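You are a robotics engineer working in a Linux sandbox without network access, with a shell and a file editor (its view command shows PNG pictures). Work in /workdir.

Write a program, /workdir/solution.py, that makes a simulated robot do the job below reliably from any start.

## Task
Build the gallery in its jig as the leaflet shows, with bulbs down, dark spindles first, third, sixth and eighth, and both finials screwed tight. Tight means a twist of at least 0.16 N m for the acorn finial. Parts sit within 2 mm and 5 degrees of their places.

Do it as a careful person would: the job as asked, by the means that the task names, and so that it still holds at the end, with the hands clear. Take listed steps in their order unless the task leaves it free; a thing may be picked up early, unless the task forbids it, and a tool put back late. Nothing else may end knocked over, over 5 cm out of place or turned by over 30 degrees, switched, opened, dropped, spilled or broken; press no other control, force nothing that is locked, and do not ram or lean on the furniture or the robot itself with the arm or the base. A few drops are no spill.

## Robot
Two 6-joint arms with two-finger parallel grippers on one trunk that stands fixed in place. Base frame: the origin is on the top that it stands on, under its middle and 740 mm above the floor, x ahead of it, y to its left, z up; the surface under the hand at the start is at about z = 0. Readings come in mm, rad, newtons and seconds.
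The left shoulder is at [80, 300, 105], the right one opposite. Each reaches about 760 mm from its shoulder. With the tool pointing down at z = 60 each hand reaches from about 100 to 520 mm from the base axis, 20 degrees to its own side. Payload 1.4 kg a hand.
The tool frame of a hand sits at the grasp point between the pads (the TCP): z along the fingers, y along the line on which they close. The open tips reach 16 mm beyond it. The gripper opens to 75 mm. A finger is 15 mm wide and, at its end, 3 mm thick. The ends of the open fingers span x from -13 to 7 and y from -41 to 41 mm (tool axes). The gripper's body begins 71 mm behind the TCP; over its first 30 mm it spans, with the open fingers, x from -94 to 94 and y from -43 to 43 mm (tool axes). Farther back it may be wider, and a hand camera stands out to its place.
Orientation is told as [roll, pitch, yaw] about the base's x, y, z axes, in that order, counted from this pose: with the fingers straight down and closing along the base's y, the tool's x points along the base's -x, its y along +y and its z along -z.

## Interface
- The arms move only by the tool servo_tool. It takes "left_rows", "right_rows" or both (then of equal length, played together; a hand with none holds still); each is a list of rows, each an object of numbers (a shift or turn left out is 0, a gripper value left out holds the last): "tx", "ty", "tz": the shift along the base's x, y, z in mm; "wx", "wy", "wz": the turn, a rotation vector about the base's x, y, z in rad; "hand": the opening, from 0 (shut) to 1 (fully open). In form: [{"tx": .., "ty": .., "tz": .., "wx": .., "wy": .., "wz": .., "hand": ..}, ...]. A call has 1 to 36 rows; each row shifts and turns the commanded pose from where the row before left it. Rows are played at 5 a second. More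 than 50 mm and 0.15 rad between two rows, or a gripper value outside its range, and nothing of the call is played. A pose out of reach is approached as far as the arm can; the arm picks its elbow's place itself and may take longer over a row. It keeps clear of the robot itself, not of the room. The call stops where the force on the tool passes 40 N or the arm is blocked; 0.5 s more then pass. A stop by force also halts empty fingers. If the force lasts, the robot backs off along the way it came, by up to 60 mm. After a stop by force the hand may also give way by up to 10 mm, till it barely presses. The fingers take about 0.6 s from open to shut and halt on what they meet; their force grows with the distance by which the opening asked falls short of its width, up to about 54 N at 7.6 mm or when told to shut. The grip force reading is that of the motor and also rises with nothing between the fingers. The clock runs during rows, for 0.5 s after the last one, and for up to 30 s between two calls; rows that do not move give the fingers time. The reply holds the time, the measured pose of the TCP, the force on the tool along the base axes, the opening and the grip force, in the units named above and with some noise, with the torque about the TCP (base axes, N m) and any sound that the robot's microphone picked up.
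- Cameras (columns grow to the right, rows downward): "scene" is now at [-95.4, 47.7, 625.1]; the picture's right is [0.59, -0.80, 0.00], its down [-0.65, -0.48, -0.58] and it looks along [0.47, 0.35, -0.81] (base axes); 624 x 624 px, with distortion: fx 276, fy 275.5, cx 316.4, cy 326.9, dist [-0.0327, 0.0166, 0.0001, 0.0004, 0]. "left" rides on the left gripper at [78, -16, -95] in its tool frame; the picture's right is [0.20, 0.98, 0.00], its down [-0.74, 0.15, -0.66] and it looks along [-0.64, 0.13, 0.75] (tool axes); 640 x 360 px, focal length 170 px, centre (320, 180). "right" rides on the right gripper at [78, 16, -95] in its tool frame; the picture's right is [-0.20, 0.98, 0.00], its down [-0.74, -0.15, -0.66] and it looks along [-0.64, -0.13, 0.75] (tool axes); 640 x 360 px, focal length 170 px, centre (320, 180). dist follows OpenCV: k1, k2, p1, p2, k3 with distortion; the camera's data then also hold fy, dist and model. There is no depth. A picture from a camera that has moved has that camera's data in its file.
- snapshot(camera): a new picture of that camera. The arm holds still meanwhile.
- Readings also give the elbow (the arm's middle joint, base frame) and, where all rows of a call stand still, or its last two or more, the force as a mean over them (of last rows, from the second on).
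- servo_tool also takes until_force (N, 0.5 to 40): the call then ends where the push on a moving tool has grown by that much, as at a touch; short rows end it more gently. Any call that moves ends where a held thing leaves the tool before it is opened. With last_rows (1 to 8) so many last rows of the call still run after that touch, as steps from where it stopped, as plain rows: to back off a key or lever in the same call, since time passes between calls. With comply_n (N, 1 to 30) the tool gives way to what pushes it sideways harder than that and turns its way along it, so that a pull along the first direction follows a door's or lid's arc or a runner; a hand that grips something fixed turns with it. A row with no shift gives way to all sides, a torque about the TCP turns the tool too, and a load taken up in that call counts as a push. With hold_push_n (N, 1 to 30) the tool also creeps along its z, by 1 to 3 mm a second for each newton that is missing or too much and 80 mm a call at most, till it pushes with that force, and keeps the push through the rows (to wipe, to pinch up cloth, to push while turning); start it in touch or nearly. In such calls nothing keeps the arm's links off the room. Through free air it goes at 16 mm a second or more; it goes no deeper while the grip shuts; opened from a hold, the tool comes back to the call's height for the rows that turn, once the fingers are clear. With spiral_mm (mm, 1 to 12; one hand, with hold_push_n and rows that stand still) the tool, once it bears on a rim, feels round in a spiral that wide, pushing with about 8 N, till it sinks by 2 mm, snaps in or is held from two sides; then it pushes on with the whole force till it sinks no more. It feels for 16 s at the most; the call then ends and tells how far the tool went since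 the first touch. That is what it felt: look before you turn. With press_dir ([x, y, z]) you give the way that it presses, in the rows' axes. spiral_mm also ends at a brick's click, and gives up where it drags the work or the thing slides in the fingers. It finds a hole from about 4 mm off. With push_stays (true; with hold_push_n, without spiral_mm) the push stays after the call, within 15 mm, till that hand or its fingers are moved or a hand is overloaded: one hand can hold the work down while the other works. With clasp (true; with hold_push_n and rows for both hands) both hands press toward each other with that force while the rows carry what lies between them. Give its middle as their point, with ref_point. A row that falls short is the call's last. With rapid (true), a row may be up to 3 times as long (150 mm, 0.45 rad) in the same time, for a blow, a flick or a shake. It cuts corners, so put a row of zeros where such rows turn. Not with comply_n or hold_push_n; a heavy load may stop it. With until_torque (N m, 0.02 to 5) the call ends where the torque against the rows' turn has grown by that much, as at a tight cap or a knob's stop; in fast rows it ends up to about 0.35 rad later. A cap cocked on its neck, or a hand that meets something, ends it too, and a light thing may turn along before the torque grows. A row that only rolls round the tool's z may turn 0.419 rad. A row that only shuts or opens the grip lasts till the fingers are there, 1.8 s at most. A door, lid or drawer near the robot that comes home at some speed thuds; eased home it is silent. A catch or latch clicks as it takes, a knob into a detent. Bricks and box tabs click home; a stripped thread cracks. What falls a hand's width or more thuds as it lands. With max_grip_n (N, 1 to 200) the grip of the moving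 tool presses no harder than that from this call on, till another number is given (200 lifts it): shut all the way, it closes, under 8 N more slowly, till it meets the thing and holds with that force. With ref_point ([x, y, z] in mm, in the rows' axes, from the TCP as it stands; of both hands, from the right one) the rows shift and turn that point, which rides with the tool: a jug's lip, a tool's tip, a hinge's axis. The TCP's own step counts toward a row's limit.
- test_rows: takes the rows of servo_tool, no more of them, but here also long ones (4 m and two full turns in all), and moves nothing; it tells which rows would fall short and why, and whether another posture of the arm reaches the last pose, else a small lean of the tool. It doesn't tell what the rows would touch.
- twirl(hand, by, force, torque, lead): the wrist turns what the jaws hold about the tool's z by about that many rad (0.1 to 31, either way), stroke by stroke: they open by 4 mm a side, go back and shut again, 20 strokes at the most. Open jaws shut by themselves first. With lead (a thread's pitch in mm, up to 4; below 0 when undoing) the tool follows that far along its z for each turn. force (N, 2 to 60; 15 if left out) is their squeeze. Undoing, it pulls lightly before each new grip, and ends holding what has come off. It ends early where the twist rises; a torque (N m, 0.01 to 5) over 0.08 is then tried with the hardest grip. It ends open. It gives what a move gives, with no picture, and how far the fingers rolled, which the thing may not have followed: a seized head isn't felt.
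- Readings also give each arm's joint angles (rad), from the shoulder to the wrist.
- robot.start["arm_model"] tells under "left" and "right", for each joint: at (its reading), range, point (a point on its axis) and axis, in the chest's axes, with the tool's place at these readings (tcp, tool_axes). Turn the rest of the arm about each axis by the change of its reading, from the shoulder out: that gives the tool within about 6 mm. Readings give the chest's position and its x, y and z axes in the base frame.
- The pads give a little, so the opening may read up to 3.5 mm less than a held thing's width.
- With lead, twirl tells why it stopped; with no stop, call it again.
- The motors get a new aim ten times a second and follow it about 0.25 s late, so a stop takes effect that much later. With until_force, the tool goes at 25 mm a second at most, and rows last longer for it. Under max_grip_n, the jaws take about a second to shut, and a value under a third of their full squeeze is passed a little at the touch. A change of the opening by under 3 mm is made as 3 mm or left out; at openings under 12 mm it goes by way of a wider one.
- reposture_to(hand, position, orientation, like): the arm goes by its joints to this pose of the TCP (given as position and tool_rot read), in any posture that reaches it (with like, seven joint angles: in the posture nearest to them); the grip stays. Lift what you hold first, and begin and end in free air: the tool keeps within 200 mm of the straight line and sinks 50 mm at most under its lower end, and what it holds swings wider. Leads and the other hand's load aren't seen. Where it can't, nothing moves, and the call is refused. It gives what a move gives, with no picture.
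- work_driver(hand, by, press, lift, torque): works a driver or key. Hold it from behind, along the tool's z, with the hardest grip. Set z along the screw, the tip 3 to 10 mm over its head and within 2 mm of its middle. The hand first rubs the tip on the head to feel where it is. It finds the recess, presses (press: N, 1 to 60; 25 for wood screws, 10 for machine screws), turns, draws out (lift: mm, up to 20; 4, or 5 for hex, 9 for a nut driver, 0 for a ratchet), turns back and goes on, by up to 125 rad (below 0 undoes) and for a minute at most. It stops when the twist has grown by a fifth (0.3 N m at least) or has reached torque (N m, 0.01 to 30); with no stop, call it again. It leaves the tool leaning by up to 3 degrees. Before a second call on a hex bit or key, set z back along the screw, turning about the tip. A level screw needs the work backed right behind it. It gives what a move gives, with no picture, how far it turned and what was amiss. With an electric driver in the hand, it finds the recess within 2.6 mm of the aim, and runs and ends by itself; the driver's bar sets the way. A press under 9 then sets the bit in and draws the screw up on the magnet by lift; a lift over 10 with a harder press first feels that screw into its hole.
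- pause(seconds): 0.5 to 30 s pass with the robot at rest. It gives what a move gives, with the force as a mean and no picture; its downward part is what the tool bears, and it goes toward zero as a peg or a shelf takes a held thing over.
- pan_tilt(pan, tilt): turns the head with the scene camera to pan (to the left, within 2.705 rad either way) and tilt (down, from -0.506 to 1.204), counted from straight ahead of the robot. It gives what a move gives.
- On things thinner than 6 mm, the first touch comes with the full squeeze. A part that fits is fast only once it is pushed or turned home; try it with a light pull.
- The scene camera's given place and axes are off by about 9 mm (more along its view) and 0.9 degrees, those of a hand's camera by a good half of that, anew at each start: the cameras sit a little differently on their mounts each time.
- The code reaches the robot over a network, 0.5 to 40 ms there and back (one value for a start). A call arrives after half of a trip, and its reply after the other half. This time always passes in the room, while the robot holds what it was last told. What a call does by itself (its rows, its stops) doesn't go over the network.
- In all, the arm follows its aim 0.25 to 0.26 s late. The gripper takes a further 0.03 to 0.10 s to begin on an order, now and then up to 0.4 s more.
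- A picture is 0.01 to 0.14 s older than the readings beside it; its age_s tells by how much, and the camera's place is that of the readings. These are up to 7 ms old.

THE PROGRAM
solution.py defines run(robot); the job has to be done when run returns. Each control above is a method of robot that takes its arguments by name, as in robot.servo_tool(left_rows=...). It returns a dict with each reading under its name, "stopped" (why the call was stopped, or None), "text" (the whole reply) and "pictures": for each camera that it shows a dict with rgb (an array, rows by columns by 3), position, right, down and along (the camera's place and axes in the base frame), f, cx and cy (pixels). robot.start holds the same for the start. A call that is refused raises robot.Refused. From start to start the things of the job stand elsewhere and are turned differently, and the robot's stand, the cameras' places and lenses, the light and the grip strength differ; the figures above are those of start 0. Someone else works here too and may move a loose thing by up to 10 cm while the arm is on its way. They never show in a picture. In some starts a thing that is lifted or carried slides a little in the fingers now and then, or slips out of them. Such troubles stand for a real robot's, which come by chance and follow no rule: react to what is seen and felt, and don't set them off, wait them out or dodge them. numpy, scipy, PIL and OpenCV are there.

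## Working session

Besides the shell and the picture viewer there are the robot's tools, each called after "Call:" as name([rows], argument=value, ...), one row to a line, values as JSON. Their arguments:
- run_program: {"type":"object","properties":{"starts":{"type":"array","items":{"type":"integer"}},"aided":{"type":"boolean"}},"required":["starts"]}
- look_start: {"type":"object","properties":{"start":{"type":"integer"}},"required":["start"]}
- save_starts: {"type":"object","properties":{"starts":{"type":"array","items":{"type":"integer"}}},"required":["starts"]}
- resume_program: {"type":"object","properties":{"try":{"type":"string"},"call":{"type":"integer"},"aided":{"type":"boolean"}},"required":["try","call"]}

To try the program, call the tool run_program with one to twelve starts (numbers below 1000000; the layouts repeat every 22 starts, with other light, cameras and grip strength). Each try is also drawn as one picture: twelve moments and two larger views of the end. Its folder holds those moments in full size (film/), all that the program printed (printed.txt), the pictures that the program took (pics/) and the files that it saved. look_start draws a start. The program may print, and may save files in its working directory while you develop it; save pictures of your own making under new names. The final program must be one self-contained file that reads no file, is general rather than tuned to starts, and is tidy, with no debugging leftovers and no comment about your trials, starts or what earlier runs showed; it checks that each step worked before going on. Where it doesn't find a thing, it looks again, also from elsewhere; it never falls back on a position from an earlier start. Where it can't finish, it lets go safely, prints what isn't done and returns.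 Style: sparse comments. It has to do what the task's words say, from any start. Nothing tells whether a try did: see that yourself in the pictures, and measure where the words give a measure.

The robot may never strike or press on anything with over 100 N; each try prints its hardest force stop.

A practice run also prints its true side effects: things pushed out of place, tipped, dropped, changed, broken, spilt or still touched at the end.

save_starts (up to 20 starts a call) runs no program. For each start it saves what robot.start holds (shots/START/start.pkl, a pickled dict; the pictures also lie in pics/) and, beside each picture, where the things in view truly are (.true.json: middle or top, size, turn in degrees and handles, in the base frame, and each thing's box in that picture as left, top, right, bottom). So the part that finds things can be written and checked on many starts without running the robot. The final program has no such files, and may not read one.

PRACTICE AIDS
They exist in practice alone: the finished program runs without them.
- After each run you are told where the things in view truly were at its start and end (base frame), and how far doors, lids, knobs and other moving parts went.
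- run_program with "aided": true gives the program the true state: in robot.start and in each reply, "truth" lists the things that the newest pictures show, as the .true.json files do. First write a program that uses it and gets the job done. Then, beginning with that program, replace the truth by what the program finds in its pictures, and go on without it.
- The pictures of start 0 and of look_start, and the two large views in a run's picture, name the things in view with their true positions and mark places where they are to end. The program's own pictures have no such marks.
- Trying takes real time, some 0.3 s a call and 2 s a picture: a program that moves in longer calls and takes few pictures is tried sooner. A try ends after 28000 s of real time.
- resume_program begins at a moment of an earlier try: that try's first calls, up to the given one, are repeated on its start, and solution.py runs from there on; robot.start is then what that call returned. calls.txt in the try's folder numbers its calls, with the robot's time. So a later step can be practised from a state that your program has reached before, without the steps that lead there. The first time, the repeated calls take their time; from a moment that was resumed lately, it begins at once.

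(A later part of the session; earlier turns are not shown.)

```bash
cd /workdir; cat src/c_vision.py src/d_world.py
```

```text
# ---------------------------------------------------------------- pictures

class View:
    """A picture with the pose of its camera, and the state of the arm that took it."""

    def __init__(self, picture, arm=None):
        self.rgb, self.f, self.arm = picture['rgb'], picture['f'], arm
        self.centre = np.array([picture['cx'], picture['cy']]) - 0.35
        if 'dist' in picture:
            ideal = np.array([[self.f, 0, picture['cx']], [0, self.f, picture['cy']], [0, 0, 1]])
            real = ideal.copy()
            real[1, 1] = picture['fy']
            self.rgb = cv2.undistort(self.rgb, real, np.array(picture['dist']), None, ideal)
        u, _, v = np.linalg.svd(np.array([picture['right'], picture['down'], picture['along']]).T)
        self.T = pose(picture['position'], u @ v)
        soft = cv2.GaussianBlur(self.rgb.astype(np.float32), (0, 0), 0.6) + 40
        self.tones = cv2.transform(soft, np.array([[0.33, 0.33, 0.33], [1.2, -1.2, 0], [0.45, 0.45, -0.9]], np.float32))
        self.mask = np.zeros(self.rgb.shape[:2], np.uint8)
        self.maps = {}
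        if arm is not None:
            self.state = arm.q, arm.sense, arm.width

    @property
    def eye(self):
        return self.T[:3, 3]

    def project(self, points):
        v = (points - self.eye) @ self.T[:3, :3]
        return self.centre + self.f * v[..., :2] / np.maximum(v[..., 2:], 1), v[..., 2]

    def onto(self, pixels, z):
        """Where the sight lines of these pixels meet the level z."""
        rays = np.c_[(pixels - self.centre) / self.f, np.ones(len(pixels))] @ self.T[:3, :3].T
        return self.eye + rays * ((z - self.eye[2]) / np.minimum(rays[:, 2], -1e-6))[:, None]

    def shows(self, pixels, depth):
        high, wide = self.mask.shape
        x, y = pixels[..., 0], pixels[..., 1]
        ok = (depth > 20) & (x > 3) & (x < wide - 4) & (y > 3) & (y < high - 4)
        i = np.where(ok[..., None], pixels + 0.5, 0).astype(int)
        return ok & (self.mask[i[..., 1], i[..., 0]] == 0)

    def paint(self, image, hull, value):
        pixels, depth = self.project(hull)
        if depth.max() > 5:
            cv2.fillConvexPoly(image, cv2.convexHull(np.clip(pixels, -9e3, 9e3).round().astype(np.int32)), value)

    def cover(self, hulls, margin):
        """Masks these convex bodies out."""
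        self.mask[:], self.maps = 0, {}
        for hull in hulls:
            self.paint(self.mask, hull, 1)
        self.mask = cv2.dilate(self.mask, np.ones((2 * margin + 1,) * 2, np.uint8))

    def sample(self, image, pixels):
        pixels = pixels.astype(np.float32)
        return cv2.remap(image, pixels[..., 0], pixels[..., 1], cv2.INTER_LINEAR, borderMode=cv2.BORDER_REPLICATE)

    def flow(self, points, about):
        """How the points move in the picture under a twist about a point."""
        R = self.T[:3, :3]
        v = (points - self.eye) @ R
        J = self.f * (R.T[:2] - (v[:, :2] / v[:, 2:])[..., None] * R.T[2]) / v[:, 2, None, None]
        return np.concatenate([J, np.cross((points - about)[:, None], J)], 2)

    def seek(self, edges, reach):
        """How far along its normal each edge truly lies, and how strong it is there."""
        count = int(reach.max() * 2) + 4
        k, normal = np.arange(-count, count + 1) * 0.5, edges.normal[:, None]
        across = edges.pixels[:, None] + k[:, None] * normal
        profile = sum(self.sample(self.tones, across + a * normal[..., ::-1] * [1, -1]) for a in (-0.8, 0, 0.8)) / 3
        slope, k = profile[:, 2:] - profile[:, :-2], k[2:-2]
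        e = norm(slope) / profile[..., 0].mean(1)[:, None]
        e[(edges.kind[:, None] == Shape.HOLE) & (slope[..., 0] < 0)] = 0
        before, at, after, reach = e[:, :-2], e[:, 1:-1], e[:, 2:], reach[:, None]
        peak = (at >= before) & (at > after) & (np.abs(k) <= reach + 0.25)
        merit = peak * at / (at + 0.1) * np.exp(-0.5 * (k / reach) ** 2)
        i = np.arange(len(e)), merit.argmax(1)
        offset = k[i[1]] + 0.25 * (before[i] - after[i]) / np.minimum(before[i] - 2 * at[i] + after[i], -1e-6)
        return np.where(peak[i], offset, 9), at[i] * peak[i]

    def lines(self):
        """The strength of the thinned edges, and the direction of their normals."""
        if 0 not in self.maps:
            gx, gy = (cv2.Sobel(self.tones, cv2.CV_32F, i, 1 - i, scale=0.125) / self.tones[..., :1] for i in (1, 0))
            xx, xy, yy = dot(gx, gx), dot(gx, gy), dot(gy, gy)
            total, angle = xx + yy, np.arctan2(*(cv2.GaussianBlur(m, (0, 0), 1) for m in (2 * xy, xx - yy))) / 2
            slope = [(np.sqrt(total) * part(angle) * 1e4).astype(np.int16) for part in (np.cos, np.sin)]
            ridge = (cv2.Canny(*slope, 150, 150, L2gradient=True) > 0) & (self.mask == 0)
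            self.maps[0] = ridge * total / (total + 0.035 ** 2), angle
        return self.maps[0]

    def edge_map(self, blur):
        """The edges, blurred, for eight directions."""
        if blur not in self.maps:
            strength, angle = self.lines()
            shares = [np.square(np.cos(angle - k * np.pi / 8)) for k in range(8)]
            layers = np.array([cv2.GaussianBlur(strength * cv2.pow(share, 6), (0, 0), blur) for share in shares])
            self.maps[blur] = (np.minimum(layers * (2.5 * blur), 1) * 255).astype(np.uint8)
        return self.maps[blur]

    def support(self, pixels, normal, blur):
        high, wide = self.mask.shape
        way = np.round(np.arctan2(normal[..., 1], normal[..., 0]) / np.pi * 8).astype(int) % 8
        x, y = np.clip(pixels[..., 0] + 0.5, 0, wide - 1), np.clip(pixels[..., 1] + 0.5, 0, high - 1)
        return self.edge_map(blur)[way, y.astype(int), x.astype(int)] / 255

    def merit(self, shape, poses, blur, every):
        """The support for a shape's edges at each of many poses, and the weight of the edges in view."""
        out = np.zeros((2, len(poses)))
        pixels, depth = self.project(poses[:, :3, 3])
        beyond = (np.abs(pixels - self.centre) - self.centre).max(1) * depth / self.f
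        for i in np.array_split(np.nonzero((depth > 20) & (beyond < shape.radius))[0], len(poses) // 3000 + 1):
            local = (inv(self.T) @ poses[i]).astype(np.float32)
            R, p = local[:, :3, :3], local[:, None, :3, 3]
            points, normal, kind = shape.edges(-(p @ R)[:, 0], every)
            points, normal = points @ R.transpose(0, 2, 1) + p, normal @ R.transpose(0, 2, 1)
            pixels = self.centre + self.f * points[..., :2] / np.maximum(points[..., 2:], 1)
            weight = self.shows(pixels, points[..., 2]) * Shape.WEIGHT[kind]
            out[:, i] = dot(weight, self.support(pixels, normal, blur)), weight.sum(1)
        return out * every / shape.count * np.minimum(300 / norm(poses[:, :3, 3] - self.eye), 1.5)

    def hunt(self, edges, flow, cov, rng):
        """Random search, coarse to fine, for the twist that lays the edges on the picture."""
        root = np.linalg.cholesky(cov + 1e-12 * np.eye(6))
        i = rng.permutation(len(flow))[:300]
        flow = flow[i] @ root
        spread = np.sqrt((flow ** 2).sum((1, 2)).mean())
        tries = rng.normal(size=(3000, 6))
        for k, blur in enumerate([b for b in (5, 3) if b < spread * 0.7] + [2, 2, 1, 1, 1]):
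            pixels = edges.pixels[i] + (tries @ flow.reshape(-1, 6).T).reshape(len(tries), -1, 2)
            merit = self.support(pixels, edges.normal[i], blur).mean(1) - 0.002 * (tries ** 2).sum(1)
            best = tries[np.argsort(-merit)[:30]]
            tries = np.vstack([best, np.repeat(best, 25, 0) + rng.normal(size=(750, 6)) * 0.3 * 0.65 ** k])
        return root @ best[0]


class Edges:
    """Edge points as a view shows them, without those that something hides."""

    def __init__(self, view, points, normal, kind, ok):
        self.points, self.kind = points[ok], kind[ok]
        self.pixels = view.project(self.points)[0]
        self.normal = unit((normal[ok] @ view.T[:3, :3])[:, :2])

    def __len__(self):
        return len(self.points)

    @classmethod
    def of(cls, view, shape, T, blockers):
        eye = carry(inv(T), view.eye)
        points, normal, kind = shape.edges(eye)
        if not shape.boxes:
            beside = points + 0.8 * normal
            kind[(kind == Shape.RIM) & shape.hides(eye, 2 * beside - eye)] = Shape.CREASE
        points = carry(T, points)
        ok = view.shows(*view.project(points)) & (kind != Shape.UNSEEN)
        rays = unit(points - view.eye)
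        for other, place in [(shape, T), *blockers]:
            to = carry(place, other.middle) - view.eye
            i = np.nonzero(ok & (to @ to - (rays @ to) ** 2 < other.radius ** 2))[0]
            if len(i):
                back = inv(place)
                ok[i] = ~other.hides(carry(back, view.eye), carry(back, points[i]), -0.25 if place is T else 0.3)
        return cls(view, points, normal @ T[:3, :3].T, kind, ok)

    @classmethod
    def of_fingers(cls, view, T, width):
        lines = []
        for sign in (-1, 1):
            inside = width / 2 - sign * carry(inv(T), view.eye)[1]
            for path, seen in ((FINGER_FRONT, True), (FINGER_BACK, inside > 5), (FINGER_INNER, inside < -3)):
                path = carry(T, on_finger(path, sign, width))
                lines += [(a + (b - a) * f, b - a) for a, b in zip(path, path[1:]) if seen for f in np.linspace(0.1, 0.9, 8)]
        points, tangent = np.array(lines).transpose(1, 0, 2)
        return cls(view, points, np.cross(tangent, points - view.eye), np.zeros(len(points), int), np.ones(len(points), bool))


def evidence(edges, rows, offset, strength, miss, tolerance):
    """Information matrix and vector of a twist, less what a bias common to all edges could explain."""
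    weight = (strength > 0.03) * strength / (strength + 0.1) / (1 + (miss / tolerance) ** 2) ** 2
    weight *= Shape.WEIGHT[edges.kind]
    weight /= 0.4 ** 2 * (1 + weight.sum() / 80)
    A = np.c_[rows, edges.normal, edges.kind == Shape.RIM, edges.kind == Shape.HOLE]
    H, g = A.T @ (weight[:, None] * A), A.T @ (weight * offset)
    bias = np.linalg.inv(H[6:, 6:] + np.diag(np.array([0.12, 0.12, 0.25, 0.3]) ** -2))
    return H[:6, :6] - H[:6, 6:] @ bias @ H[6:, :6], g[:6] - H[:6, 6:] @ bias @ g[6:]


def agreement(edges, strength, miss):
    weight = Shape.WEIGHT[edges.kind]
    return weight @ ((strength > 0.03) & (np.abs(miss) < 0.9)) / weight.sum()


# ---------------------------------------------------------------- what is known of arms and things

SEEN = 0.6


def doubt(xy, z, tilt, yaw):
    return np.diag(np.array([xy, xy, z, tilt, tilt, yaw]) ** 2)


class Thing:
    """A part. T is its pose in the base frame, or in the tool frame of the arm that holds it."""

    def __init__(self, kind):
        self.kind, self.shape, self.T = kind, SHAPES[kind], None
        self.arm = self.index = self.on = self.last_seen = None
        self.match = self.share = self.sunk = 0

    def correct(self, d):
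        if self.T is not None:
            self.T = nudged(self.T, d)

    @property
    def place(self):
        return self.T if self.arm is None else self.arm.tool @ self.T

    @property
    def middle(self):
        return carry(self.place, self.shape.middle)

    @property
    def pile(self):
        """This thing and those under it."""
        return [self] + ([] if self.on is None else self.on.pile)

    @property
    def base(self):
        return self.pile[-1]

    def lose(self):
        self.last_seen, self.T, self.arm, self.on, self.sunk = self.middle, None, None, None, 0


class Body:
    """How an arm truly stands for its readings: base, zeros, sag, play, slack and camera mount."""
    BASE, ZERO, SAG, PLAY, SLACK, MOUNT = (slice(k, k + 6) for k in range(0, 36, 6))
    SLACK_SIZE = 0.002

    def __init__(self, side):
        self.side, self.mount, self.q, self.sense = side, pose(), np.zeros(6), np.zeros(6)
        self.index, self.errors = None, np.zeros(36)
        self.errors[self.SAG] = [0, 0.0007, 0.0014, 0.003, 0.015, 0.01]

    def prior(self):
        free = float(self.side < 0)
        return np.diag(np.r_[8 * free + 0.01, 8 * free + 0.01, 4, 0.012, 0.02, 1e-5, 0.03 * free + 1e-5, [0.025] * 5,
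                             1e-5, 0.0005, 0.0008, 0.003, 0.012, 0.015, 0.002, [0.0007] * 5, [self.SLACK_SIZE] * 6,
                             3.5, 3.5, 3.5, 0.007, 0.007, 0.007] ** 2)

    def correct(self, d):
        self.errors = self.errors + d

    def stand(self):
        """The true pose of the frame in which the arm is read."""
        origin = base_of(self.side)
        return nudged(pose(origin), self.errors[self.BASE]) @ pose(-origin)

    def offsets(self, load):
        e = self.errors
        return e[self.ZERO] + e[self.SAG] * load + e[self.PLAY] * self.sense + e[self.SLACK]

    def true(self, q):
        """The tool's true pose at these readings, and its twist by the errors."""
        load = gravity(*chain(q + self.errors[self.ZERO], self.side))
        T, points, axes = chain(q + self.offsets(load), self.side)
        J = np.vstack([np.cross(axes, T[:3, 3] - points).T, axes.T])
        by_base = lever(T[:3, 3] - base_of(self.side))
        return self.stand() @ T, np.hstack([by_base, J, J * load, J * self.sense, J, np.zeros((6, 6))])

    @property
    def tool(self):
        return self.true(self.q)[0]

    def camera(self):
        T, J = self.true(self.q)
        C = T @ nudged(self.mount, self.errors[self.MOUNT])
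        J = lever(C[:3, 3] - T[:3, 3]) @ J
        J[:, self.MOUNT] = both(T[:3, :3])
        return C, J

    def aim(self, T):
        """The readings at which the tool truly stands at T."""
        q = joints(inv(self.stand()) @ T, self.side)
        return q - self.offsets(gravity(*chain(q, self.side)))


class World:
    """A Kalman filter over the arms' errors and the things' poses, fed with the edges in the hands' pictures."""

    def __init__(self):
        self.cov, self.owners = np.zeros((0, 0)), []
        self.rng = np.random.default_rng(0)

    @property
    def things(self):
        """The things whose place is known."""
        return [owner for owner in self.owners if isinstance(owner, Thing) and owner.T is not None]

    def enlist(self, owner, cov=np.zeros((6, 6))):
        n = len(self.cov)
        owner.index = slice(n, n + len(cov))
        self.cov = np.pad(self.cov, (0, len(cov)))
        self.cov[owner.index, owner.index] = cov
        self.owners.append(owner)
        return owner

    def remember(self):
        return self.cov.copy(), [dict(vars(owner)) for owner in self.owners]

    def recall(self, memory):
        self.cov = memory[0].copy()
        for owner, state in zip(self.owners, memory[1]):
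            vars(owner).update(state)

    def put(self, thing, T, cov, arm=None, on=None):
        """Gives a thing a new pose, uncertain by cov and by as much as the thing that it sits on."""
        thing.T, thing.arm, thing.on, i = T, arm, on, thing.index
        J = np.zeros((6, len(self.cov)))
        if on is not None:
            J[:, on.index] = lever(T[:3, 3] - on.T[:3, 3])
        rows = J @ self.cov
        self.cov[i], self.cov[:, i] = rows, rows.T
        self.cov[i, i] = rows @ J.T + cov

    def loosen(self, thing, cov):
        """Allows for a thing having moved, with all that sits on it."""
        J = np.zeros((len(self.cov), 6))
        for other in self.things:
            if thing in other.pile:
                J[other.index] = lever(other.T[:3, 3] - thing.T[:3, 3])
        self.cov += J @ cov @ J.T

    def fade(self, arm, keep):
        """An arm's slack is drawn anew as it moves."""
        i = arm.index.start + np.arange(36)[Body.SLACK]
        arm.errors = arm.errors.copy()
        arm.errors[Body.SLACK] *= keep
        self.cov[i] *= keep
        self.cov[:, i] *= keep
        self.cov[i, i] += (1 - keep ** 2) * Body.SLACK_SIZE ** 2

    def correct(self, d):
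        for owner in self.owners:
            owner.correct(d[owner.index])

    def sighting(self, view, thing):
        """A thing's edges (for None the fingers'), their flow, and its twist before the camera by the errors."""
        arm = view.arm
        view.T, by_camera = arm.camera()
        tool, by_tool = arm.true(arm.q)
        J = np.zeros((6, len(self.cov)))
        if thing is None:
            T, edges = tool, Edges.of_fingers(view, tool, arm.width)
            J[:, arm.index] = by_tool
        else:
            T = thing.place
            edges = Edges.of(view, thing.shape, T, [(t.shape, t.place) for t in self.things if t is not thing])
            J[:, thing.index] = np.eye(6) if thing.arm is None else both(tool[:3, :3])
            if thing.arm is not None:
                J[:, arm.index] = lever(T[:3, 3] - tool[:3, 3]) @ by_tool
        J[:, arm.index] -= lever(T[:3, 3] - view.eye) @ by_camera
        return edges, view.flow(edges.points, T[:3, 3]), J

    def solve(self, cov, facts, done):
        """The correction still due after the one done, and the new covariance."""
        info = sum(J.T @ H @ J for J, H, g in facts)
        cov = np.linalg.solve(np.eye(len(cov)) + cov @ info, cov)
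        cov = (cov + cov.T) / 2
        return cov @ (sum(J.T @ g for J, H, g in facts) + info @ done) - done, cov

    def polish(self, view, targets, cov, done, reaches):
        """Iterated update from the nearest edges. Returns the correction, the covariance and each target's match."""
        after, matches = cov, {}
        for most in reaches:
            seen = []
            for target in targets:
                edges, flow, J = self.sighting(view, target)
                if len(edges) >= 10:
                    rows = (edges.normal[..., None] * flow).sum(1)
                    reach = np.clip(1.3 + 2 * np.sqrt(dot(rows @ (J @ after @ J.T), rows)), 1.5, most)
                    seen.append((target, edges, J, rows, *view.seek(edges, reach), reach))
            if not seen:
                break
            step = np.zeros(len(cov))
            for k in range(4):
                facts = [(J, *evidence(edges, rows, offset, strength, offset - rows @ (J @ step), reach * (0.5 + 0.5 ** k)))
                         for _, edges, J, rows, offset, strength, reach in seen]
                step, after = self.solve(cov, facts, done)
            self.correct(step)
            done = done + step
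            matches = {target: agreement(edges, strength, offset - rows @ (J @ step))
                       for target, edges, J, rows, offset, strength, _ in seen}
        return done, after, matches

    def absorb(self, view, targets):
        """Takes in what a picture shows of the targets. Returns for each one in view its match and the share in view."""
        arm = view.arm
        blur = np.sqrt(np.diag(self.cov)[arm.index][Body.MOUNT][:3].max())
        view.T = arm.camera()[0]
        view.cover([carry(arm.tool, hull) for hull in arm.hulls()], 2 + int(blur * 1.5))
        sizes = {t: len(self.sighting(view, t)[0]) for t in targets}
        done, cov, matches, good = np.zeros(len(self.cov)), self.cov, {}, []
        for target in sorted((t for t in targets if sizes[t] >= 10), key=lambda t: (t is not None, -sizes[t])):
            edges, flow, J = self.sighting(view, target)
            if len(edges) < 10:
                continue
            C, start = J @ cov @ J.T, np.zeros(len(cov))
            if ((flow @ C) * flow).sum((1, 2)).mean() > 1.5 ** 2:
                start = cov @ J.T @ np.linalg.solve(C + 1e-12 * np.eye(6), view.hunt(edges, flow, C, self.rng))
                self.correct(start)
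            step, after, match = self.polish(view, [target], cov, start, (3, 2))
            matches[target] = match.get(target, 0)
            if matches[target] > (0.72 if start.any() else SEEN):
                good.append(target)
                done, cov = done + step, after
            else:
                self.correct(-step)
        done, self.cov, final = self.polish(view, good, self.cov, done, (1.6, 1.6))
        matches.update(final)
        view.T = arm.camera()[0]
        return {t: (match, sizes[t] / t.shape.count) for t, match in matches.items() if t is not None}

    def review(self, view, targets):
        """Absorbs an earlier picture."""
        arm = view.arm
        now = arm.q, arm.sense, arm.width
        arm.q, arm.sense, arm.width = view.state
        self.fade(arm, 0)
        seen = self.absorb(view, targets)
        self.fade(arm, 0)
        arm.q, arm.sense, arm.width = now
        return seen
```

```bash
cd /workdir; cat src/e_arm.py src/f_planner.py
```

```text
# ---------------------------------------------------------------- moving an arm

ALLOWANCE = np.array([4, 4, 4, 0.02, 0.02, 0.025])
GRAIN = np.repeat([10, 10000], 3)  # the robot's steps to a mm and to a rad


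class Trouble(Exception):
    """A step did not work."""


def glide(start, goal, step):
    """Poses on the straight way from start to goal."""
    twist = gap(start, goal)
    count = int(max(norm(twist[:3]) / step, norm(twist[3:]) / min(0.146, step / 150))) + 1
    return [nudged(start, twist * (k + 1) / count) for k in range(count)]


class Arm(Body):
    """One arm. Poses given to it are true ones; it sends the readings that lead there."""

    def __init__(self, robot, world, name):
        super().__init__(1 if name == 'left' else -1)
        self.robot, self.world, self.name, self.held, self.hold = robot, world, name, None, None
        world.enlist(self, self.prior())
        self.read(robot.start)
        self.mount = inv(self.reading) @ View(robot.start['pictures'][name]).T
        self.sent, self.allowance, self.ready = self.reading, np.zeros(6), False

    def read(self, reply):
        roll, pitch, yaw = reply[self.name + '_tool_rot']
        self.reading = pose(reply[self.name + '_position'], turn(Z * yaw) @ turn(Y * pitch) @ turn(X * roll) @ DOWN)
        self.q, self.width = joints(self.reading, self.side), reply[self.name + '_grip_width']
        self.force = np.array(reply.get(self.name + '_mean force', reply[self.name + '_ft_force']))
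        self.torque, self.reply = np.array(reply[self.name + '_wrist_torque']), reply

    def hulls(self):
        return [on_finger(part, sign, self.width) for part in (FINGER_TIP, FINGER_ROOT) for sign in (-1, 1)] + [PALM]

    def play(self, poses, width=None, **options):
        """Plays poses of the readings' frame as rows. Returns whether all of them were played."""
        poses = [T for start, goal in zip([self.sent, *poses], poses) for T in glide(start, goal, 48)]
        for first in range(0, len(poses), 36):
            rows, moved, last, sense = [], 0.0, self.sent, self.sense
            for T in poses[first:first + 36]:
                q = joints(T, self.side)
                if leeway(q) < -0.08:
                    raise Trouble('a pose is out of reach')
                if leeway(q) < 0.01:
                    q = np.clip(q, LOW + 0.01, HIGH - 0.01)
                    T = chain(q, self.side)[0]
                twist = np.round(gap(last, T) * GRAIN) / GRAIN
                rows.append(dict(zip(('tx', 'ty', 'tz', 'wx', 'wy', 'wz'), twist.tolist())))
                if width is not None:
                    rows[-1]['hand'] = float(min(width / FULL_OPEN, 1))
                step = q - joints(last, self.side)
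                last, sense, moved = nudged(last, twist), np.clip(sense + step / 0.004, -1, 1), moved + np.abs(step).max()
            try:
                reply = self.robot.servo_tool(**{self.name + '_rows': rows}, **options)
            except self.robot.Refused as refusal:
                raise Trouble(f'a move was refused ({refusal})')
            self.read(reply)
            self.sent, self.sense = last, sense
            self.world.fade(self, 0.99 * np.exp(-moved / 0.5))
            stopped = reply['stopped'] or 'out of reach' in reply['text']
            if stopped:
                self.sent = self.reading
            if self.held is not None and self.width < 4:
                thing, self.held = self.held, None
                thing.lose()
                raise Trouble(f'the {thing.kind} has slipped out of the fingers')
            if stopped:
                return False
        return True

    def go(self, T, step=15, **options):
        return self.play(glide(self.sent, chain(self.aim(T), self.side)[0], step), **options)

    def follow(self, postures, pace=1.0, **options):
        """Moves through these postures, easing in and out."""
        ends = [joints(self.sent, self.side), *postures]
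        path = np.vstack([np.linspace(a, b, 12, endpoint=False) for a, b in zip(ends, postures)] + [ends[-1]])
        probe = [chain(q, self.side)[0] for q in path]
        steps = np.array([gap(a, b) for a, b in zip(probe, probe[1:])])
        rows = np.r_[0, np.cumsum(np.maximum(norm(steps[:, :3]) / 44, norm(steps[:, 3:]) / 0.135) / pace + 1e-9)]
        k = np.arange(int(rows[-1]) + 3)
        done = np.cumsum(np.minimum(np.minimum(k + 1, len(k) - k) / 3, 1))
        return self.play([chain([np.interp(s, rows, angles) for angles in path.T], self.side)[0]
                          for s in done * rows[-1] / done[-1]], **options)

    def eased(self, T, pivot):
        """T, leaning outward about the pivot as far as the wrist needs at that height."""
        for _ in range(5):
            T = about(pivot, np.cross(outward(T, self.side), Z) * max(0, self.aim(T)[3] - HIGH[3] + 0.035)) @ T
        return T

    def steer(self, T, **options):
        """Goes to T with the allowance for the joints' friction, and learns that anew."""
        ok = self.go(nudged(T, self.allowance), **options)
        miss = gap(self.tool, T)
        self.allowance = np.clip(self.allowance + 0.6 * miss, -ALLOWANCE, ALLOWANCE)
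        return miss if ok else None

    def settle(self, T):
        for _ in range(3):
            miss = self.steer(T)
            if miss is None or norm(miss[:3]) < 0.9:
                break

    def grip(self, width):
        self.play([self.sent] * (3 if width else 5), width)

    def relax(self):
        """In free air: takes up an offset between the poses sent and those reached."""
        self.allowance = np.zeros(6)
        if (np.abs(gap(self.sent, self.reading)) > ALLOWANCE).any():
            self.sent = self.reading

    def snapshot(self):
        return View(self.robot.snapshot(camera=self.name)['pictures'][self.name], self)

    def balls(self):
        """Centres and radii of balls that cover the whole arm."""
        T, points, axes = chain(self.q, self.side)
        centres, radii = arm_balls(points, axes, self.side)
        upper, hand = np.linspace(points[1], points[2], 5), carry(T, [(0, 0, -20), (-45, 0, -90), (45, 0, -90), (-44, 0, -150)])
        return np.vstack([centres, upper, hand]), np.r_[radii, [50] * 9]


# ---------------------------------------------------------------- planning

# Solids are a centre, half sizes, and whether they are round. These are the robot's mast and pedestals, with a margin.
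FRAME = np.array([(0, 0, 350, 22, 22, 350, 1), (0, 0, 20, 55, 55, 20, 1), (60, 300, 70, 52, 52, 70, 1),
                  (60, -300, 70, 52, 52, 70, 1), (60, 300, 0, 45, 155, 45, 0), (60, -300, 0, 45, 155, 45, 0)], float)


class Room:
    """The solids that a hand has to keep clear of."""

    def __init__(self, things, arms=()):
        rows = [(np.eye(4), solid) for solid in FRAME] + [(t.T, solid) for t in things for solid in t.shape.solids]
        rows += [(pose(centre), (0, 0, 0, r, r, r, 1)) for arm in arms for centre, r in zip(*arm.balls())]
        self.centre = np.array([carry(T, solid[:3]) for T, solid in rows])
        self.axes = np.array([T[:3, :3] for T, _ in rows])
        self.half = np.array([solid[3:6] for _, solid in rows], float)
        self.round = np.array([solid[6] > 0 for _, solid in rows])

    def distances(self, points, among=slice(None)):
        v = np.abs((points - self.centre[among, None]) @ self.axes[among])
        drums = self.round[among]
        v[drums, :, 0], v[drums, :, 1] = np.hypot(v[drums, :, 0], v[drums, :, 1]), -1e3
        v -= self.half[among, None]
        return norm(np.maximum(v, 0)) + np.minimum(v.max(2), 0)

    def clearance(self, points, radii=0.0, most=30):
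        middle = (points.min(0) + points.max(0)) / 2
        near = self.distances(middle[None])[:, 0] < (norm(points - middle) + radii).max() + most
        least = min((points[:, 2] - radii).min(), most)
        return min(least, (self.distances(points, near) - radii).min()) if near.any() else least

    def hand_clearance(self, T, side, width, most=30):
        return min(self.clearance(carry(T, balls[:, :3]), balls[:, 3], most) for balls in hand_balls(side, round(width)))


def arm_room(room, q, side):
    """How far an arm keeps from the room and from its own hand, beyond what a route needs."""
    T, points, axes = chain(q, side)
    return min(room.clearance(*arm_balls(points, axes, side), 50) - 15, elbow_room(T, points, side))


def raised(q, side, by, backward=0):
    """A posture with the hand higher up: leaning outward and drawn inward as far as wrist and elbow need."""
    T = chain(q, side)[0]
    T = shifted(T, unit(Z - backward * T[:3, 2]) * by)
    for _ in range(70):
        up, out = joints(T, side), outward(T, side)
        if up[2] < min(q[2], 0.6):
            T = shifted(T, out * -3)
        elif overhang(up) < 45:
            T = shifted(T, out * 3)
        elif up[3] > HIGH[3] - 0.04:
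            T = about(T[:3, 3], np.cross(out, Z) * 0.02) @ T
        else:
            return np.clip(up, LOW + 0.02, HIGH - 0.02)
    return q


def route(arm, room, goal, widths, load):
    """Legs of postures (up, across, down) with room to spare for hand, forearm and load, or None."""
    start, side, stand = joints(arm.sent, arm.side), arm.side, arm.stand()

    def measure(q):
        T, points, axes = chain(q + arm.offsets(gravity(*chain(q, side))), side)
        T = stand @ T
        spare = [room.hand_clearance(T, side, width, 50) for width in widths]
        spare += [room.clearance(*arm_balls(points, axes, side), 50), elbow_room(T, points, side) + 12]
        return min(spare + [room.clearance(carry(T, points), 0, 50) for points in load])

    def passes(a, b, wanted):
        probe = [chain(q, side)[0] for q in np.linspace(a, b, 5)]
        sweep = 4 * max(norm(g[:3]) + 90 * norm(g[3:]) for g in map(gap, probe, probe[1:])) + 1e-6
        share = 0.0
        while share < 1:
            spare = measure(a + (b - a) * share) - wanted
            if spare < 0:
                return False
            share += (spare + 4) / sweep
        return True

    def ladder(q):
        rungs = [(q, measure(q))]
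        for lift in (25, 30, 35, 40, 50, 60):
            ups = (raised(q, side, lift, backward) for backward in (0, 1, 9))
            q = next((up for up in ups if passes(q, up, min(rungs[0][1] - 2.5, 5))), None)
            if q is None:
                break
            rungs.append((q, measure(q)))
        return rungs

    ups, downs = ladder(start), ladder(goal)
    pairs = sorted(product(range(len(ups)), range(len(downs))), key=lambda ij: sum(ij) + max(ij))
    for wanted, (i, j) in product((22, 12), pairs):
        (a, spare_a), (b, spare_b) = ups[i], downs[j]
        near, far = sorted((a, b), key=lambda q: norm((chain(q, side)[0][:3, 3] - base_of(side))[:2]))
        drawn_in = np.r_[0.8 * far[0] + 0.2 * near[0], near[1:]]
        for way in ([a, b], [a, drawn_in, b]):
            if min(spare_a, spare_b) > wanted + 2 and all(passes(p, q, wanted) for p, q in zip(way, way[1:])):
                return [[q for q, _ in ups[1:i + 1]], *([q] for q in way[1:]), [q for q, _ in downs[:j]][::-1]]
    return None


class Grip:
    """A way to hold a thing: the tool's pose in its frame, tilted in the fingers' plane, and the width there."""

    def __init__(self, height, width, tilt, pad, floor=-99.0, along=0.0, cost=0.0):
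        R = turn(Y * -tilt) @ DOWN
        T = pose((along, 0, height) - R @ (Z * pad), R)
        self.T = shifted(T, Z * max(0, floor - carry(T, FINGER_TIP)[:, 2].min()))
        self.width, self.tilt, self.cost = width, tilt, cost + 1.5 * min(abs(tilt - 0.1), 1.2) ** 1.5

    def feels(self, opening):
        """Whether shut fingers read as they do with this grip."""
        return abs(opening + 1.2 - self.width) < 3


STEEP, SLANTED = np.radians(np.arange(-30, 51, 10)), np.radians(np.arange(-160, 161, 10))
GRIPS = {
    'foot rail': [Grip(9, 36, t, 10, 4, x, abs(x) / 15) for t in STEEP for x in (0, -50, 50)],
    'top rail': [Grip(8, 30, t, 10, 3, x, abs(x) / 15) for t in STEEP for x in (0, -50, 50, -90, 90)],
    'spindle': [Grip(62, 14, t, 10) for t in STEEP] + [Grip(62, 14, t, 13, cost=2) for t in SLANTED]
    + [Grip(28, 16.5, t, 13, cost=4) for t in SLANTED if 0.8 < abs(t) < 2.3],
    'post': [Grip(53, 24, t, pad, cost=(pad - 9) / 2) for t in SLANTED[5:-5] for pad in (9, 12)],
    'finial': [Grip(8, 28, t, 10, 2.5) for t in STEEP] + [Grip(8, 28, t, pad, cost=pad / 2 - 4) for t in SLANTED for pad in (10, 13)],
}
WIDE, AJAR = 13, 7

# The moves of a thing onto itself. A post may also be turned upside down.
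TURNS = {kind: np.array([flat(0, 0, 0, a) for a in np.arange(0, 6.28, np.pi if 'rail' in kind else np.pi / 12)]) for kind in GRIPS}
SYMMETRIES = {**TURNS, 'post': np.vstack([TURNS['post'], pose(Z * POST[-1][1], DOWN) @ TURNS['post']])}


def approach(H):
    """The steepest way up that keeps a thing between the fingers."""
    return unit(Z - H[:3, 1] * H[2, 1])


def stance_for(arm, room, poses, width, rises, sight=None):
    """The best of these tool poses, each to be kept along a way up. Returns cost and number, or None."""
    back, side, ranked = inv(arm.stand()), arm.side, []
    offsets = arm.offsets(np.array([0, 8, 5, 1, 0, 0]))
    reach = norm(poses[:, :3, 3] - poses[:, :3, :3] @ TOOL - base_of(side) - SHOULDER * Z)
    for k in np.nonzero((poses[:, 2, 2] < -0.2) & (np.abs(poses[:, 2, 1]) < 0.6) & (reach < 620))[0]:
        H = poses[k]
        q = joints(back @ H, side) - offsets
        if leeway(q) > 0.04:
            up = joints(back @ shifted(H, approach(H) * rises[-1]), side) - offsets
            excess = max(0, up[3] - HIGH[3] + 0.15)
            up[3] -= excess
            spare = min(leeway(q), leeway(up))
            if spare > 0.04 and excess < 0.3 and q[2] > 0.6 and up[2] > 0.51:
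                strain = 0.2 * abs(q[5]) + 0.5 * abs(q[4] - np.pi / 2) + 0.2 / (q[2] - 0.45)
                ranked.append((strain + 0.08 / spare + 5 * excess, k))
    best = None
    for cost, k in sorted(ranked):
        if best is not None and cost + 0.5 > best[0]:
            break
        H = poses[k]
        clear = min(room.hand_clearance(shifted(H, approach(H) * rise), side, width) for rise in rises)
        clear = min(clear, arm_room(room, joints(back @ H, side), side))
        cost += 4 / max(clear, 0.8) + 4 * max(0.8 - clear, 0)
        if sight is not None:
            line = np.linspace(sight, carry(H, arm.mount[:3, 3]), 12)[2:]
            cost += 0.15 * max(0, 12 - room.clearance(line))
        if clear > -2.5 and (best is None or cost < best[0]):
            best = cost, k
    return best
```

```bash
cd /workdir; cat src/g_search.py src/h_scout.py
```

```text
# ---------------------------------------------------------------- finding things in pictures

TABLE = np.array([(-60, -360), (740, 920)])
LEVELS = {'board': BOARD_TOP, 'stand': BOARD_TOP, 'jig': JIG_TOP}
SMALL = ('spindle', 'post', 'finial')


def lying(tilt, radius, middle):
    return pose(Z * radius) @ spin(Y * tilt) @ pose(Z * -middle)


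# How things rest: a small one on whatever is under it, a large one above the table.
RESTS = {'spindle': [lying(0, 39, 39), lying(1.59, 7.7, 39)],
         'post': [lying(0, 30, 30), lying(1.57, 11.7, 30)],
         'finial': [lying(0, 14, 14), lying(1.57, 13.7, 14), lying(1.91, 12.9, 14)],
         'foot rail': [pose(), pose(Z * BOARD_TOP)], 'top rail': [pose(), pose(Z * BOARD_TOP)]}


def on_table(points):
    return (np.abs(points[:, :2] - TABLE.mean(0)) < np.ptp(TABLE, axis=0) / 2).all(1)


def around(spot, radius):
    return lambda points: norm(points[:, :2] - spot[:2]) < radius


def level(things, points):
    """The height of the table, or of the board or jig on it, under these points."""
    z = np.zeros(len(points))
    for thing in things:
        if thing.kind in LEVELS:
            inside = np.abs(carry(inv(thing.T), points * [1, 1, 0]))[:, :2] < thing.shape.boxes[0][1, :2]
            z[inside.all(1)] = LEVELS[thing.kind]
    return z


def corners(T, solid, grow):
    drum = [(np.cos(a), np.sin(a), z) for a in np.arange(8) * np.pi / 4 for z in (-1, 1)]
    return carry(T, solid[:3] + (solid[3:6] + grow) * np.array(drum if solid[6] else list(product((-1, 1), repeat=3))))


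def mask_known(view, things):
    """Hides the robot and the known things from a search, but not what stands on them."""
    known = np.zeros_like(view.mask)
    for thing in sorted(things, key=lambda t: t.kind not in LEVELS):
        for k, solid in enumerate(thing.shape.solids):
            view.paint(known, corners(thing.T, solid, 2.5), 1)
            if k == 0 and thing.kind in LEVELS:
                view.paint(known, corners(thing.T, solid, -3)[1::2] + 3 * Z, 0)
    for solid in FRAME:
        view.paint(known, corners(pose(), solid, 6), 1)
    view.mask, view.maps = view.mask | known, {}


def tone(views, point):
    """Brightness, redness and yellowness at a point, as most views show them."""
    tones = [view.sample(view.tones, view.project(point)[0][None, None])[0, 0]
             for view in views if view.shows(*view.project(point))]
    return np.median([(t[0], t[1] / t[0], t[2] / t[0]) for t in tones] or [(0, 0, 0)], axis=0)


def blob_seeds(views, things, rests, wanted, rng):
    """Rows (x, y, yaw, rest, rise, pitch) around the spots where edges of all directions gather."""
    x, y = np.meshgrid(*(np.arange(lo, hi, 5) for lo, hi in TABLE.T))
    points = np.c_[x.ravel(), y.ravel(), np.zeros(x.size)]
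    points[:, 2] = level(things, points) + 18
    got, seen = 0, 0
    for view in views:
        pixels, depth = view.project(points)
        shown = view.shows(pixels, depth)
        column, row = np.where(shown, pixels.T + 0.5, 0).astype(int)
        got, seen = got + shown * np.sort(view.edge_map(5)[:, row, column], 0)[:5].mean(0), seen + shown
    lively = (got / (seen + 0.5) * wanted(points)).astype(np.float32)
    peaks = np.nonzero((lively > 0) & (lively == cv2.dilate(lively.reshape(x.shape), np.ones((7, 7))).ravel()))[0]
    if not len(peaks):
        return np.zeros((0, 6))
    count = min(50000, 8000 * len(peaks))
    spots = points[rng.choice(peaks[np.argsort(-lively[peaks])[:30]], count), :2] + rng.normal(size=(count, 2)) * 14
    propped = (rng.random((count, 1)) < 0.3) * rng.normal((4, 0), (4, 0.3), (count, 2))
    return np.c_[spots, rng.uniform(-np.pi, np.pi, count), rng.integers(len(rests), size=count), propped]


def line_seeds(views, shape, rests, wanted, rng):
    """Such rows that each lay a level edge of the shape on an edge in a picture."""
    marks, rows = shape.marks[(np.abs(shape.marks[:, 5]) < 0.01) & (shape.marks[:, 12] == Shape.CREASE)], []
    for view in views:
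        strength, angle = view.lines()
        row, column = np.nonzero(strength > 0.5)
        k = rng.choice(np.arange(len(row)), 150000 // len(views) * (len(row) > 0))
        mark, rest = rng.choice(marks, len(k)), rng.integers(len(rests), size=len(k))
        pixels, normal, z = np.c_[column[k], row[k]], angle[row[k], column[k]], mark[:, 2] + rests[rest, 2, 3]
        a, b = view.onto(pixels, z), view.onto(pixels + np.c_[-np.sin(normal), np.cos(normal)], z)
        yaw = heading((b - a).T) - heading(mark[:, 3:5].T) + np.pi * rng.integers(2, size=len(k))
        origin = a[:, :2] @ [1, 1j] - mark[:, :2] @ [1, 1j] * np.exp(1j * yaw)
        rows.append(np.c_[origin.real, origin.imag, yaw, rest, np.zeros((len(k), 2))])
    rows = np.vstack(rows)
    return rng.permutation(rows[on_table(rows) & wanted(rows)])[:40000]


def search(kind, views, things, wanted, rng):
    """Where a shape's edges fit the views, the best first: merit, pose and its doubt. wanted tells where to seek."""
    shape, rests, small = SHAPES[kind], np.array(RESTS.get(kind, [pose()])), kind in SMALL

    def posed(rows):
        x, y, yaw, rest, rise, pitch = rows.T
        c, s, cp, sp = np.cos(yaw), np.sin(yaw), np.cos(pitch), np.sin(pitch)
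        rest = rests[rest.astype(int)]
        R = np.moveaxis([[c * cp, -s, c * sp], [s * cp, c, s * sp], [-sp, 0 * c, cp]], 2, 0)
        T, middle = rest.copy(), rest[:, :3] @ np.r_[shape.middle, 1] * small
        T[:, :3, 3] -= middle
        T[:, :3] = R @ T[:, :3]
        T[:, :3, 3] += middle + np.c_[x, y, rise + level(things, rows[:, :3]) * small]
        return T

    def merit(rows, blur, edges):
        poses, every = posed(rows), max(1, shape.count // edges)
        got, seen = sum(view.merit(shape, poses, blur, every) for view in views)
        return got / (seen + 0.2) * np.where(rows[:, 5] == 0, 1, 0.88) * wanted(rows)

    rows = blob_seeds(views, things, rests, wanted, rng) if small else line_seeds(views, shape, rests, wanted, rng)
    if not len(rows):
        return []
    rows = rows[np.argsort(-merit(rows, 2 if small else 3, 70))]
    for keep, blur, mm in ((500, 2, 5), (250, 2, 4), (120, 2, 3), (70, 1, 2), (40, 1, 1.5), (30, 1, 1), (30, 1, 0.6)):
        rows = rows[:10 * keep]
        cells = np.c_[rows[:, :2] // 14, rows[:, 3], rows[:, 5] == 0, np.round(posed(rows)[:, :2, 2 * small] / 0.7)]
        rows = rows[np.sort(np.unique(cells, axis=0, return_index=True)[1])][:keep]
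        steps = rng.normal(size=(len(rows), 24, 6)) * [1, 1, 1 / shape.radius, 0, 0.6, 0.03] * rng.choice((0.4, 1, 3), (24, 1))
        steps[rows[:, 5] == 0, :, 4:] = 0
        if not small:
            steps[:, 16:] = 10 * steps[:, 16:, :1] * np.c_[np.cos(rows[:, 2]), np.sin(rows[:, 2]), 0 * rows[:, :4]][:, None]
        steps[:, 0] = 0
        tries = rows[:, None] + mm * steps
        merits = merit(tries.reshape(-1, 6), blur, 70 if keep > 70 else 200).reshape(len(rows), -1)
        order = np.argsort(-merits.max(1))
        rows = tries[order, merits.argmax(1)[order]]
    room, inner, found = Room(things), shape.middle + (shape.cloud[::3] - shape.middle) * 0.8, []
    for value, row, T in zip(merits.max(1)[order], rows, posed(rows)):
        _, red, yellow = tone(views, carry(T, shape.middle))
        wooden = not small or kind == 'spindle' or yellow > 0.12 and (kind == 'post' or red > 0.3)
        if value > 0.1 and wooden and room.clearance(carry(T, inner)) > -1:
            found.append((value, T, resting(shape, T, 3, row[5] != 0) if small else doubt(4, 0.2, 0.001, 0.02)))
    return found


def resting(shape, T, mm, propped=False):
    """The doubt in the pose of a turned part that rests within some mm of T."""
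    R, flat_out = T[:3, :3], lean(T) > 0.8
    angles = (0.15, 0.15) if propped else (0.12, 0.08 if shape is SHAPES['finial'] else 0.02) if flat_out else (0.01, 0.01)
    M = lever(-R @ shape.middle) @ np.block([[EYE, 0 * EYE], [0 * EYE, R]])
    return M @ np.diag(np.array([mm, mm, 2.5 if propped else 0.4, *angles, 1e-4]) ** 2) @ M.T


# ---------------------------------------------------------------- looking about

# Bearing from straight ahead to the arm's own side, radius, height, tilt, roll, sway and opening.
SURVEY = {'left': [(0, 280, 210, 0.35, 0, 0, 75), (-0.9, 300, 210, 0.35, -0.7, 0, 30), (-0.7, 300, 210, 0.35, 1.2, -0.3, 75),
                   (-0.1, 320, 210, 0.4, -1.3, 0.3, 50), (0.2, 230, 290, 0.8, -0.3, 0, 75), (0.6, 300, 210, 0.35, -1.2, 0, 50),
                   (0.7, 380, 200, 0.42, 0.4, 0, 30), (0.9, 200, 200, 0.3, 0, 0, 75), (1.3, 380, 200, 0.42, 0.2, 0, 75),
                   (1.7, 330, 210, 0.35, -1.1, 0.3, 50)],
          'right': [(0, 280, 210, 0.35, 0, 0, 75), (-0.9, 300, 210, 0.35, -0.7, 0, 30), (-0.7, 300, 210, 0.35, 1.2, -0.3, 75),
                    (-0.4, 230, 290, 0.8, -0.3, 0, 75), (-0.1, 320, 210, 0.4, -1.3, 0.3, 50)]}
PARK = {'left': (1.0, 220, 220, 0.45, 0, 0), 'right': (0, 240, 450, 1.3, 0, 0)}
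GONE = 0.45


def stance(side, bearing, radius, z, tilt, roll, sway):
    R = turn(Z * bearing * side)
    return pose(base_of(side) + R @ X * radius + Z * z, R @ turn(Y * -tilt) @ turn(X * sway * side) @ turn(Z * roll * side) @ DOWN)


def outlooks(arm, room, spot, aside, distance):
    """Free poses of a hand that points at a spot, the best first."""
    for more, share, tilt in product((0, 50, 100), (1, 0.6, 0.3, 0), np.arange(0.25, 1.05, 0.1)):
        R = turn(Z * (heading(spot - base_of(arm.side)) + aside * share)) @ turn(Y * -tilt) @ DOWN
        H = pose(spot - R[:, 2] * (more + max(distance, (110 - spot[2]) / np.cos(tilt))), R)
        if leeway(arm.aim(H)) > 0.06 and room.hand_clearance(H, arm.side, FULL_OPEN) > 20:
            yield H


def rating(sights):
    """The mean match over some sights."""
    match, share = np.array([*sights, (0, 0.05)]).T
    return match @ share / share.sum()


class Scout:
    """Moves the arms through free air and keeps track of where things are."""

    def __init__(self, robot):
        self.robot, self.world = robot, World()
        self.arms = [Arm(robot, self.world, name) for name in ('left', 'right')]
        self.active = self.arms[0]

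    def new(self, kind):
        return self.world.enlist(Thing(kind))

    def known(self, *but):
        return [t for t in self.world.things if t.arm is None and t not in but]

    def room(self, arm, *but, more=()):
        return Room([*self.known(*but), *more], [other for other in self.arms if other not in (arm, self.active)])

    def park(self, arm):
        self.travel(arm, stance(arm.side, *PARK[arm.name]))

    def use(self, arm):
        """Parks the other arm. An arm's first pictures tell how it truly stands."""
        if arm is not self.active:
            self.park(self.active)
            self.active = arm
        if not arm.ready:
            sights = [sight for view in self.sweep(arm) for sight in self.world.review(view, self.known() + [None]).values()]
            arm.ready = rating(sights) > SEEN

    def try_travel(self, arm, T, width=None):
        """Returns whether there was a free way to T."""
        goal, width = arm.aim(T), width if arm.held is None else None
        load = [] if arm.held is None else [carry(arm.held.T, arm.held.shape.cloud[::2])]
        legs = leeway(goal) > 0 and route(arm, self.room(arm), goal, {round(width or arm.width), round(arm.width)}, load)
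        for k, leg in enumerate(legs or []):
            if leg and not arm.follow(leg, 1 if 0 < k < len(legs) - 1 else 0.7, width=width if k == 1 else None):
                raise Trouble('the arm was stopped on its way')
        if legs:
            arm.relax()
        return bool(legs)

    def travel(self, arm, T, width=None):
        if not self.try_travel(arm, T, width):
            raise Trouble('there is no free way for the arm')

    def study(self, view):
        seen = self.world.absorb(view, self.world.things)
        for thing in self.world.things:
            thing.match, thing.share = seen.get(thing, (0, 0))
        return view

    def look(self, arm):
        return self.study(arm.snapshot())

    def shown(self, base):
        """Whether the last picture shows a thing, and what sits on it, where they are believed to be."""
        return rating((t.match, t.share) for t in self.known() if t.base is base) > GONE

    def glance(self, arm, base):
        """The same for a new picture, without learning from it: the same view over again tells nothing new."""
        memory = self.world.remember()
        self.look(arm)
        there = self.shown(base)
        self.world.recall(memory)
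        return there

    def sweep(self, arm):
        """Pictures of the whole table from high above it."""
        return [arm.snapshot() for *way, width in SURVEY[arm.name] if self.try_travel(arm, stance(arm.side, *way), width)]

    def peek(self, arm, spot, asides, distance=110):
        """Pictures of a spot from close by, each from as far to that side as the arm can go."""
        views = []
        for aside in asides:
            with suppress(Trouble):
                if any(self.try_travel(arm, H, FULL_OPEN) for H in outlooks(arm, self.room(arm), spot, aside, distance)):
                    views.append(self.look(arm))
        return views

    def pick_out(self, thing, views, wanted):
        """Gives a thing the pose that fits the views best. Returns its match and share in each view."""
        world, thing.T = self.world, None
        for view in views:
            world.review(view, [])
            mask_known(view, self.known())
        before, tried, best = world.remember(), [], (0, world.remember(), {})
        for merit, T, cov in search(thing.kind, views, self.known(), wanted, world.rng):
            middle = carry(T, thing.shape.middle)
            if len(tried) < 4 and all(norm(middle - other) > 10 or abs(T[:3, 2] @ axis) < 0.9 for other, axis in tried):
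                tried.append((middle, T[:3, 2]))
                world.put(thing, T, cov)
                sights = {view: sight for view in views for sight in world.review(view, [thing]).values()}
                score = rating(sights.values()) + 2 * merit
                if score > best[0] and abs(thing.middle[2] - middle[2]) < 6:
                    best = score, world.remember(), sights
                world.recall(before)
        world.recall(best[1])
        return best[2]

    def find(self, arm, thing, views, wanted=on_table):
        """Seeks a thing in the views, and makes sure of it from close by. New pictures are added to the views."""
        refused, small = [], thing.kind in SMALL

        def left_over(points):
            return np.all([wanted(points), *(~near(points) for near in refused)], axis=0)

        for _ in range(4 if views else 0):
            sights = self.pick_out(thing, views, left_over)
            if thing.T is None or not small and rating(sights.values()) > 0.7:
                break
            spot, thing.T = thing.middle, None
            close = self.peek(arm, spot, (-0.8, 0, 0.8), 110 if small else 190)
            views += close
            sights = self.pick_out(thing, views, around(spot, 35 if small else 70))
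            if rating(sorted(sights[view] for view in close if view in sights)[-2:]) > SEEN:
                break
            thing.T = None
            refused.append(around(spot, 25))
        return thing.T is not None

    def find_from_above(self, things):
        """Finds large things with the head's camera."""
        view = View(self.robot.snapshot(camera='scene')['pictures']['scene'])
        for thing in things:
            for _, T, _ in search(thing.kind, [view], self.known(), on_table, self.world.rng)[:1]:
                self.world.put(thing, T, doubt(18, 0.2, 0.001, 0.025))

    def locate(self, thing):
        """Finds a thing anew: near where it was last seen, else all over the table and with either arm."""
        arm, spot = self.active, thing.last_seen
        if spot is not None:
            spot = np.r_[spot[:2], 20]
            if self.find(arm, thing, self.peek(arm, spot, (-1, -0.3, 0.3, 1), 190), around(spot, 170)):
                return
        for arm in (arm, *(other for other in self.arms if other is not arm and arm.held is None), arm):
            self.use(arm)
            if self.find(arm, thing, self.sweep(arm)):
                return
        raise Trouble(f'the {thing.kind} is not to be found')

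    def trace(self, base):
        """Finds a jig or a stand anew, with all that sits on it."""
        world, old = self.world, base.T
        riders = [(t, inv(old) @ t.T) for t in self.known(base) if t.base is base]
        base.lose()
        for rider, _ in riders:
            rider.T = None
        try:
            self.locate(base)
        finally:
            if base.T is None:
                base.T = old
            if base.T[:3, 0] @ old[:3, 0] < 0:
                base.T = base.T @ flat(0, 0, 0, np.pi)
            for rider, local in riders:
                world.put(rider, base.T @ local, doubt(0.7, 0.3, 0.01, 0.005), on=rider.on)
```

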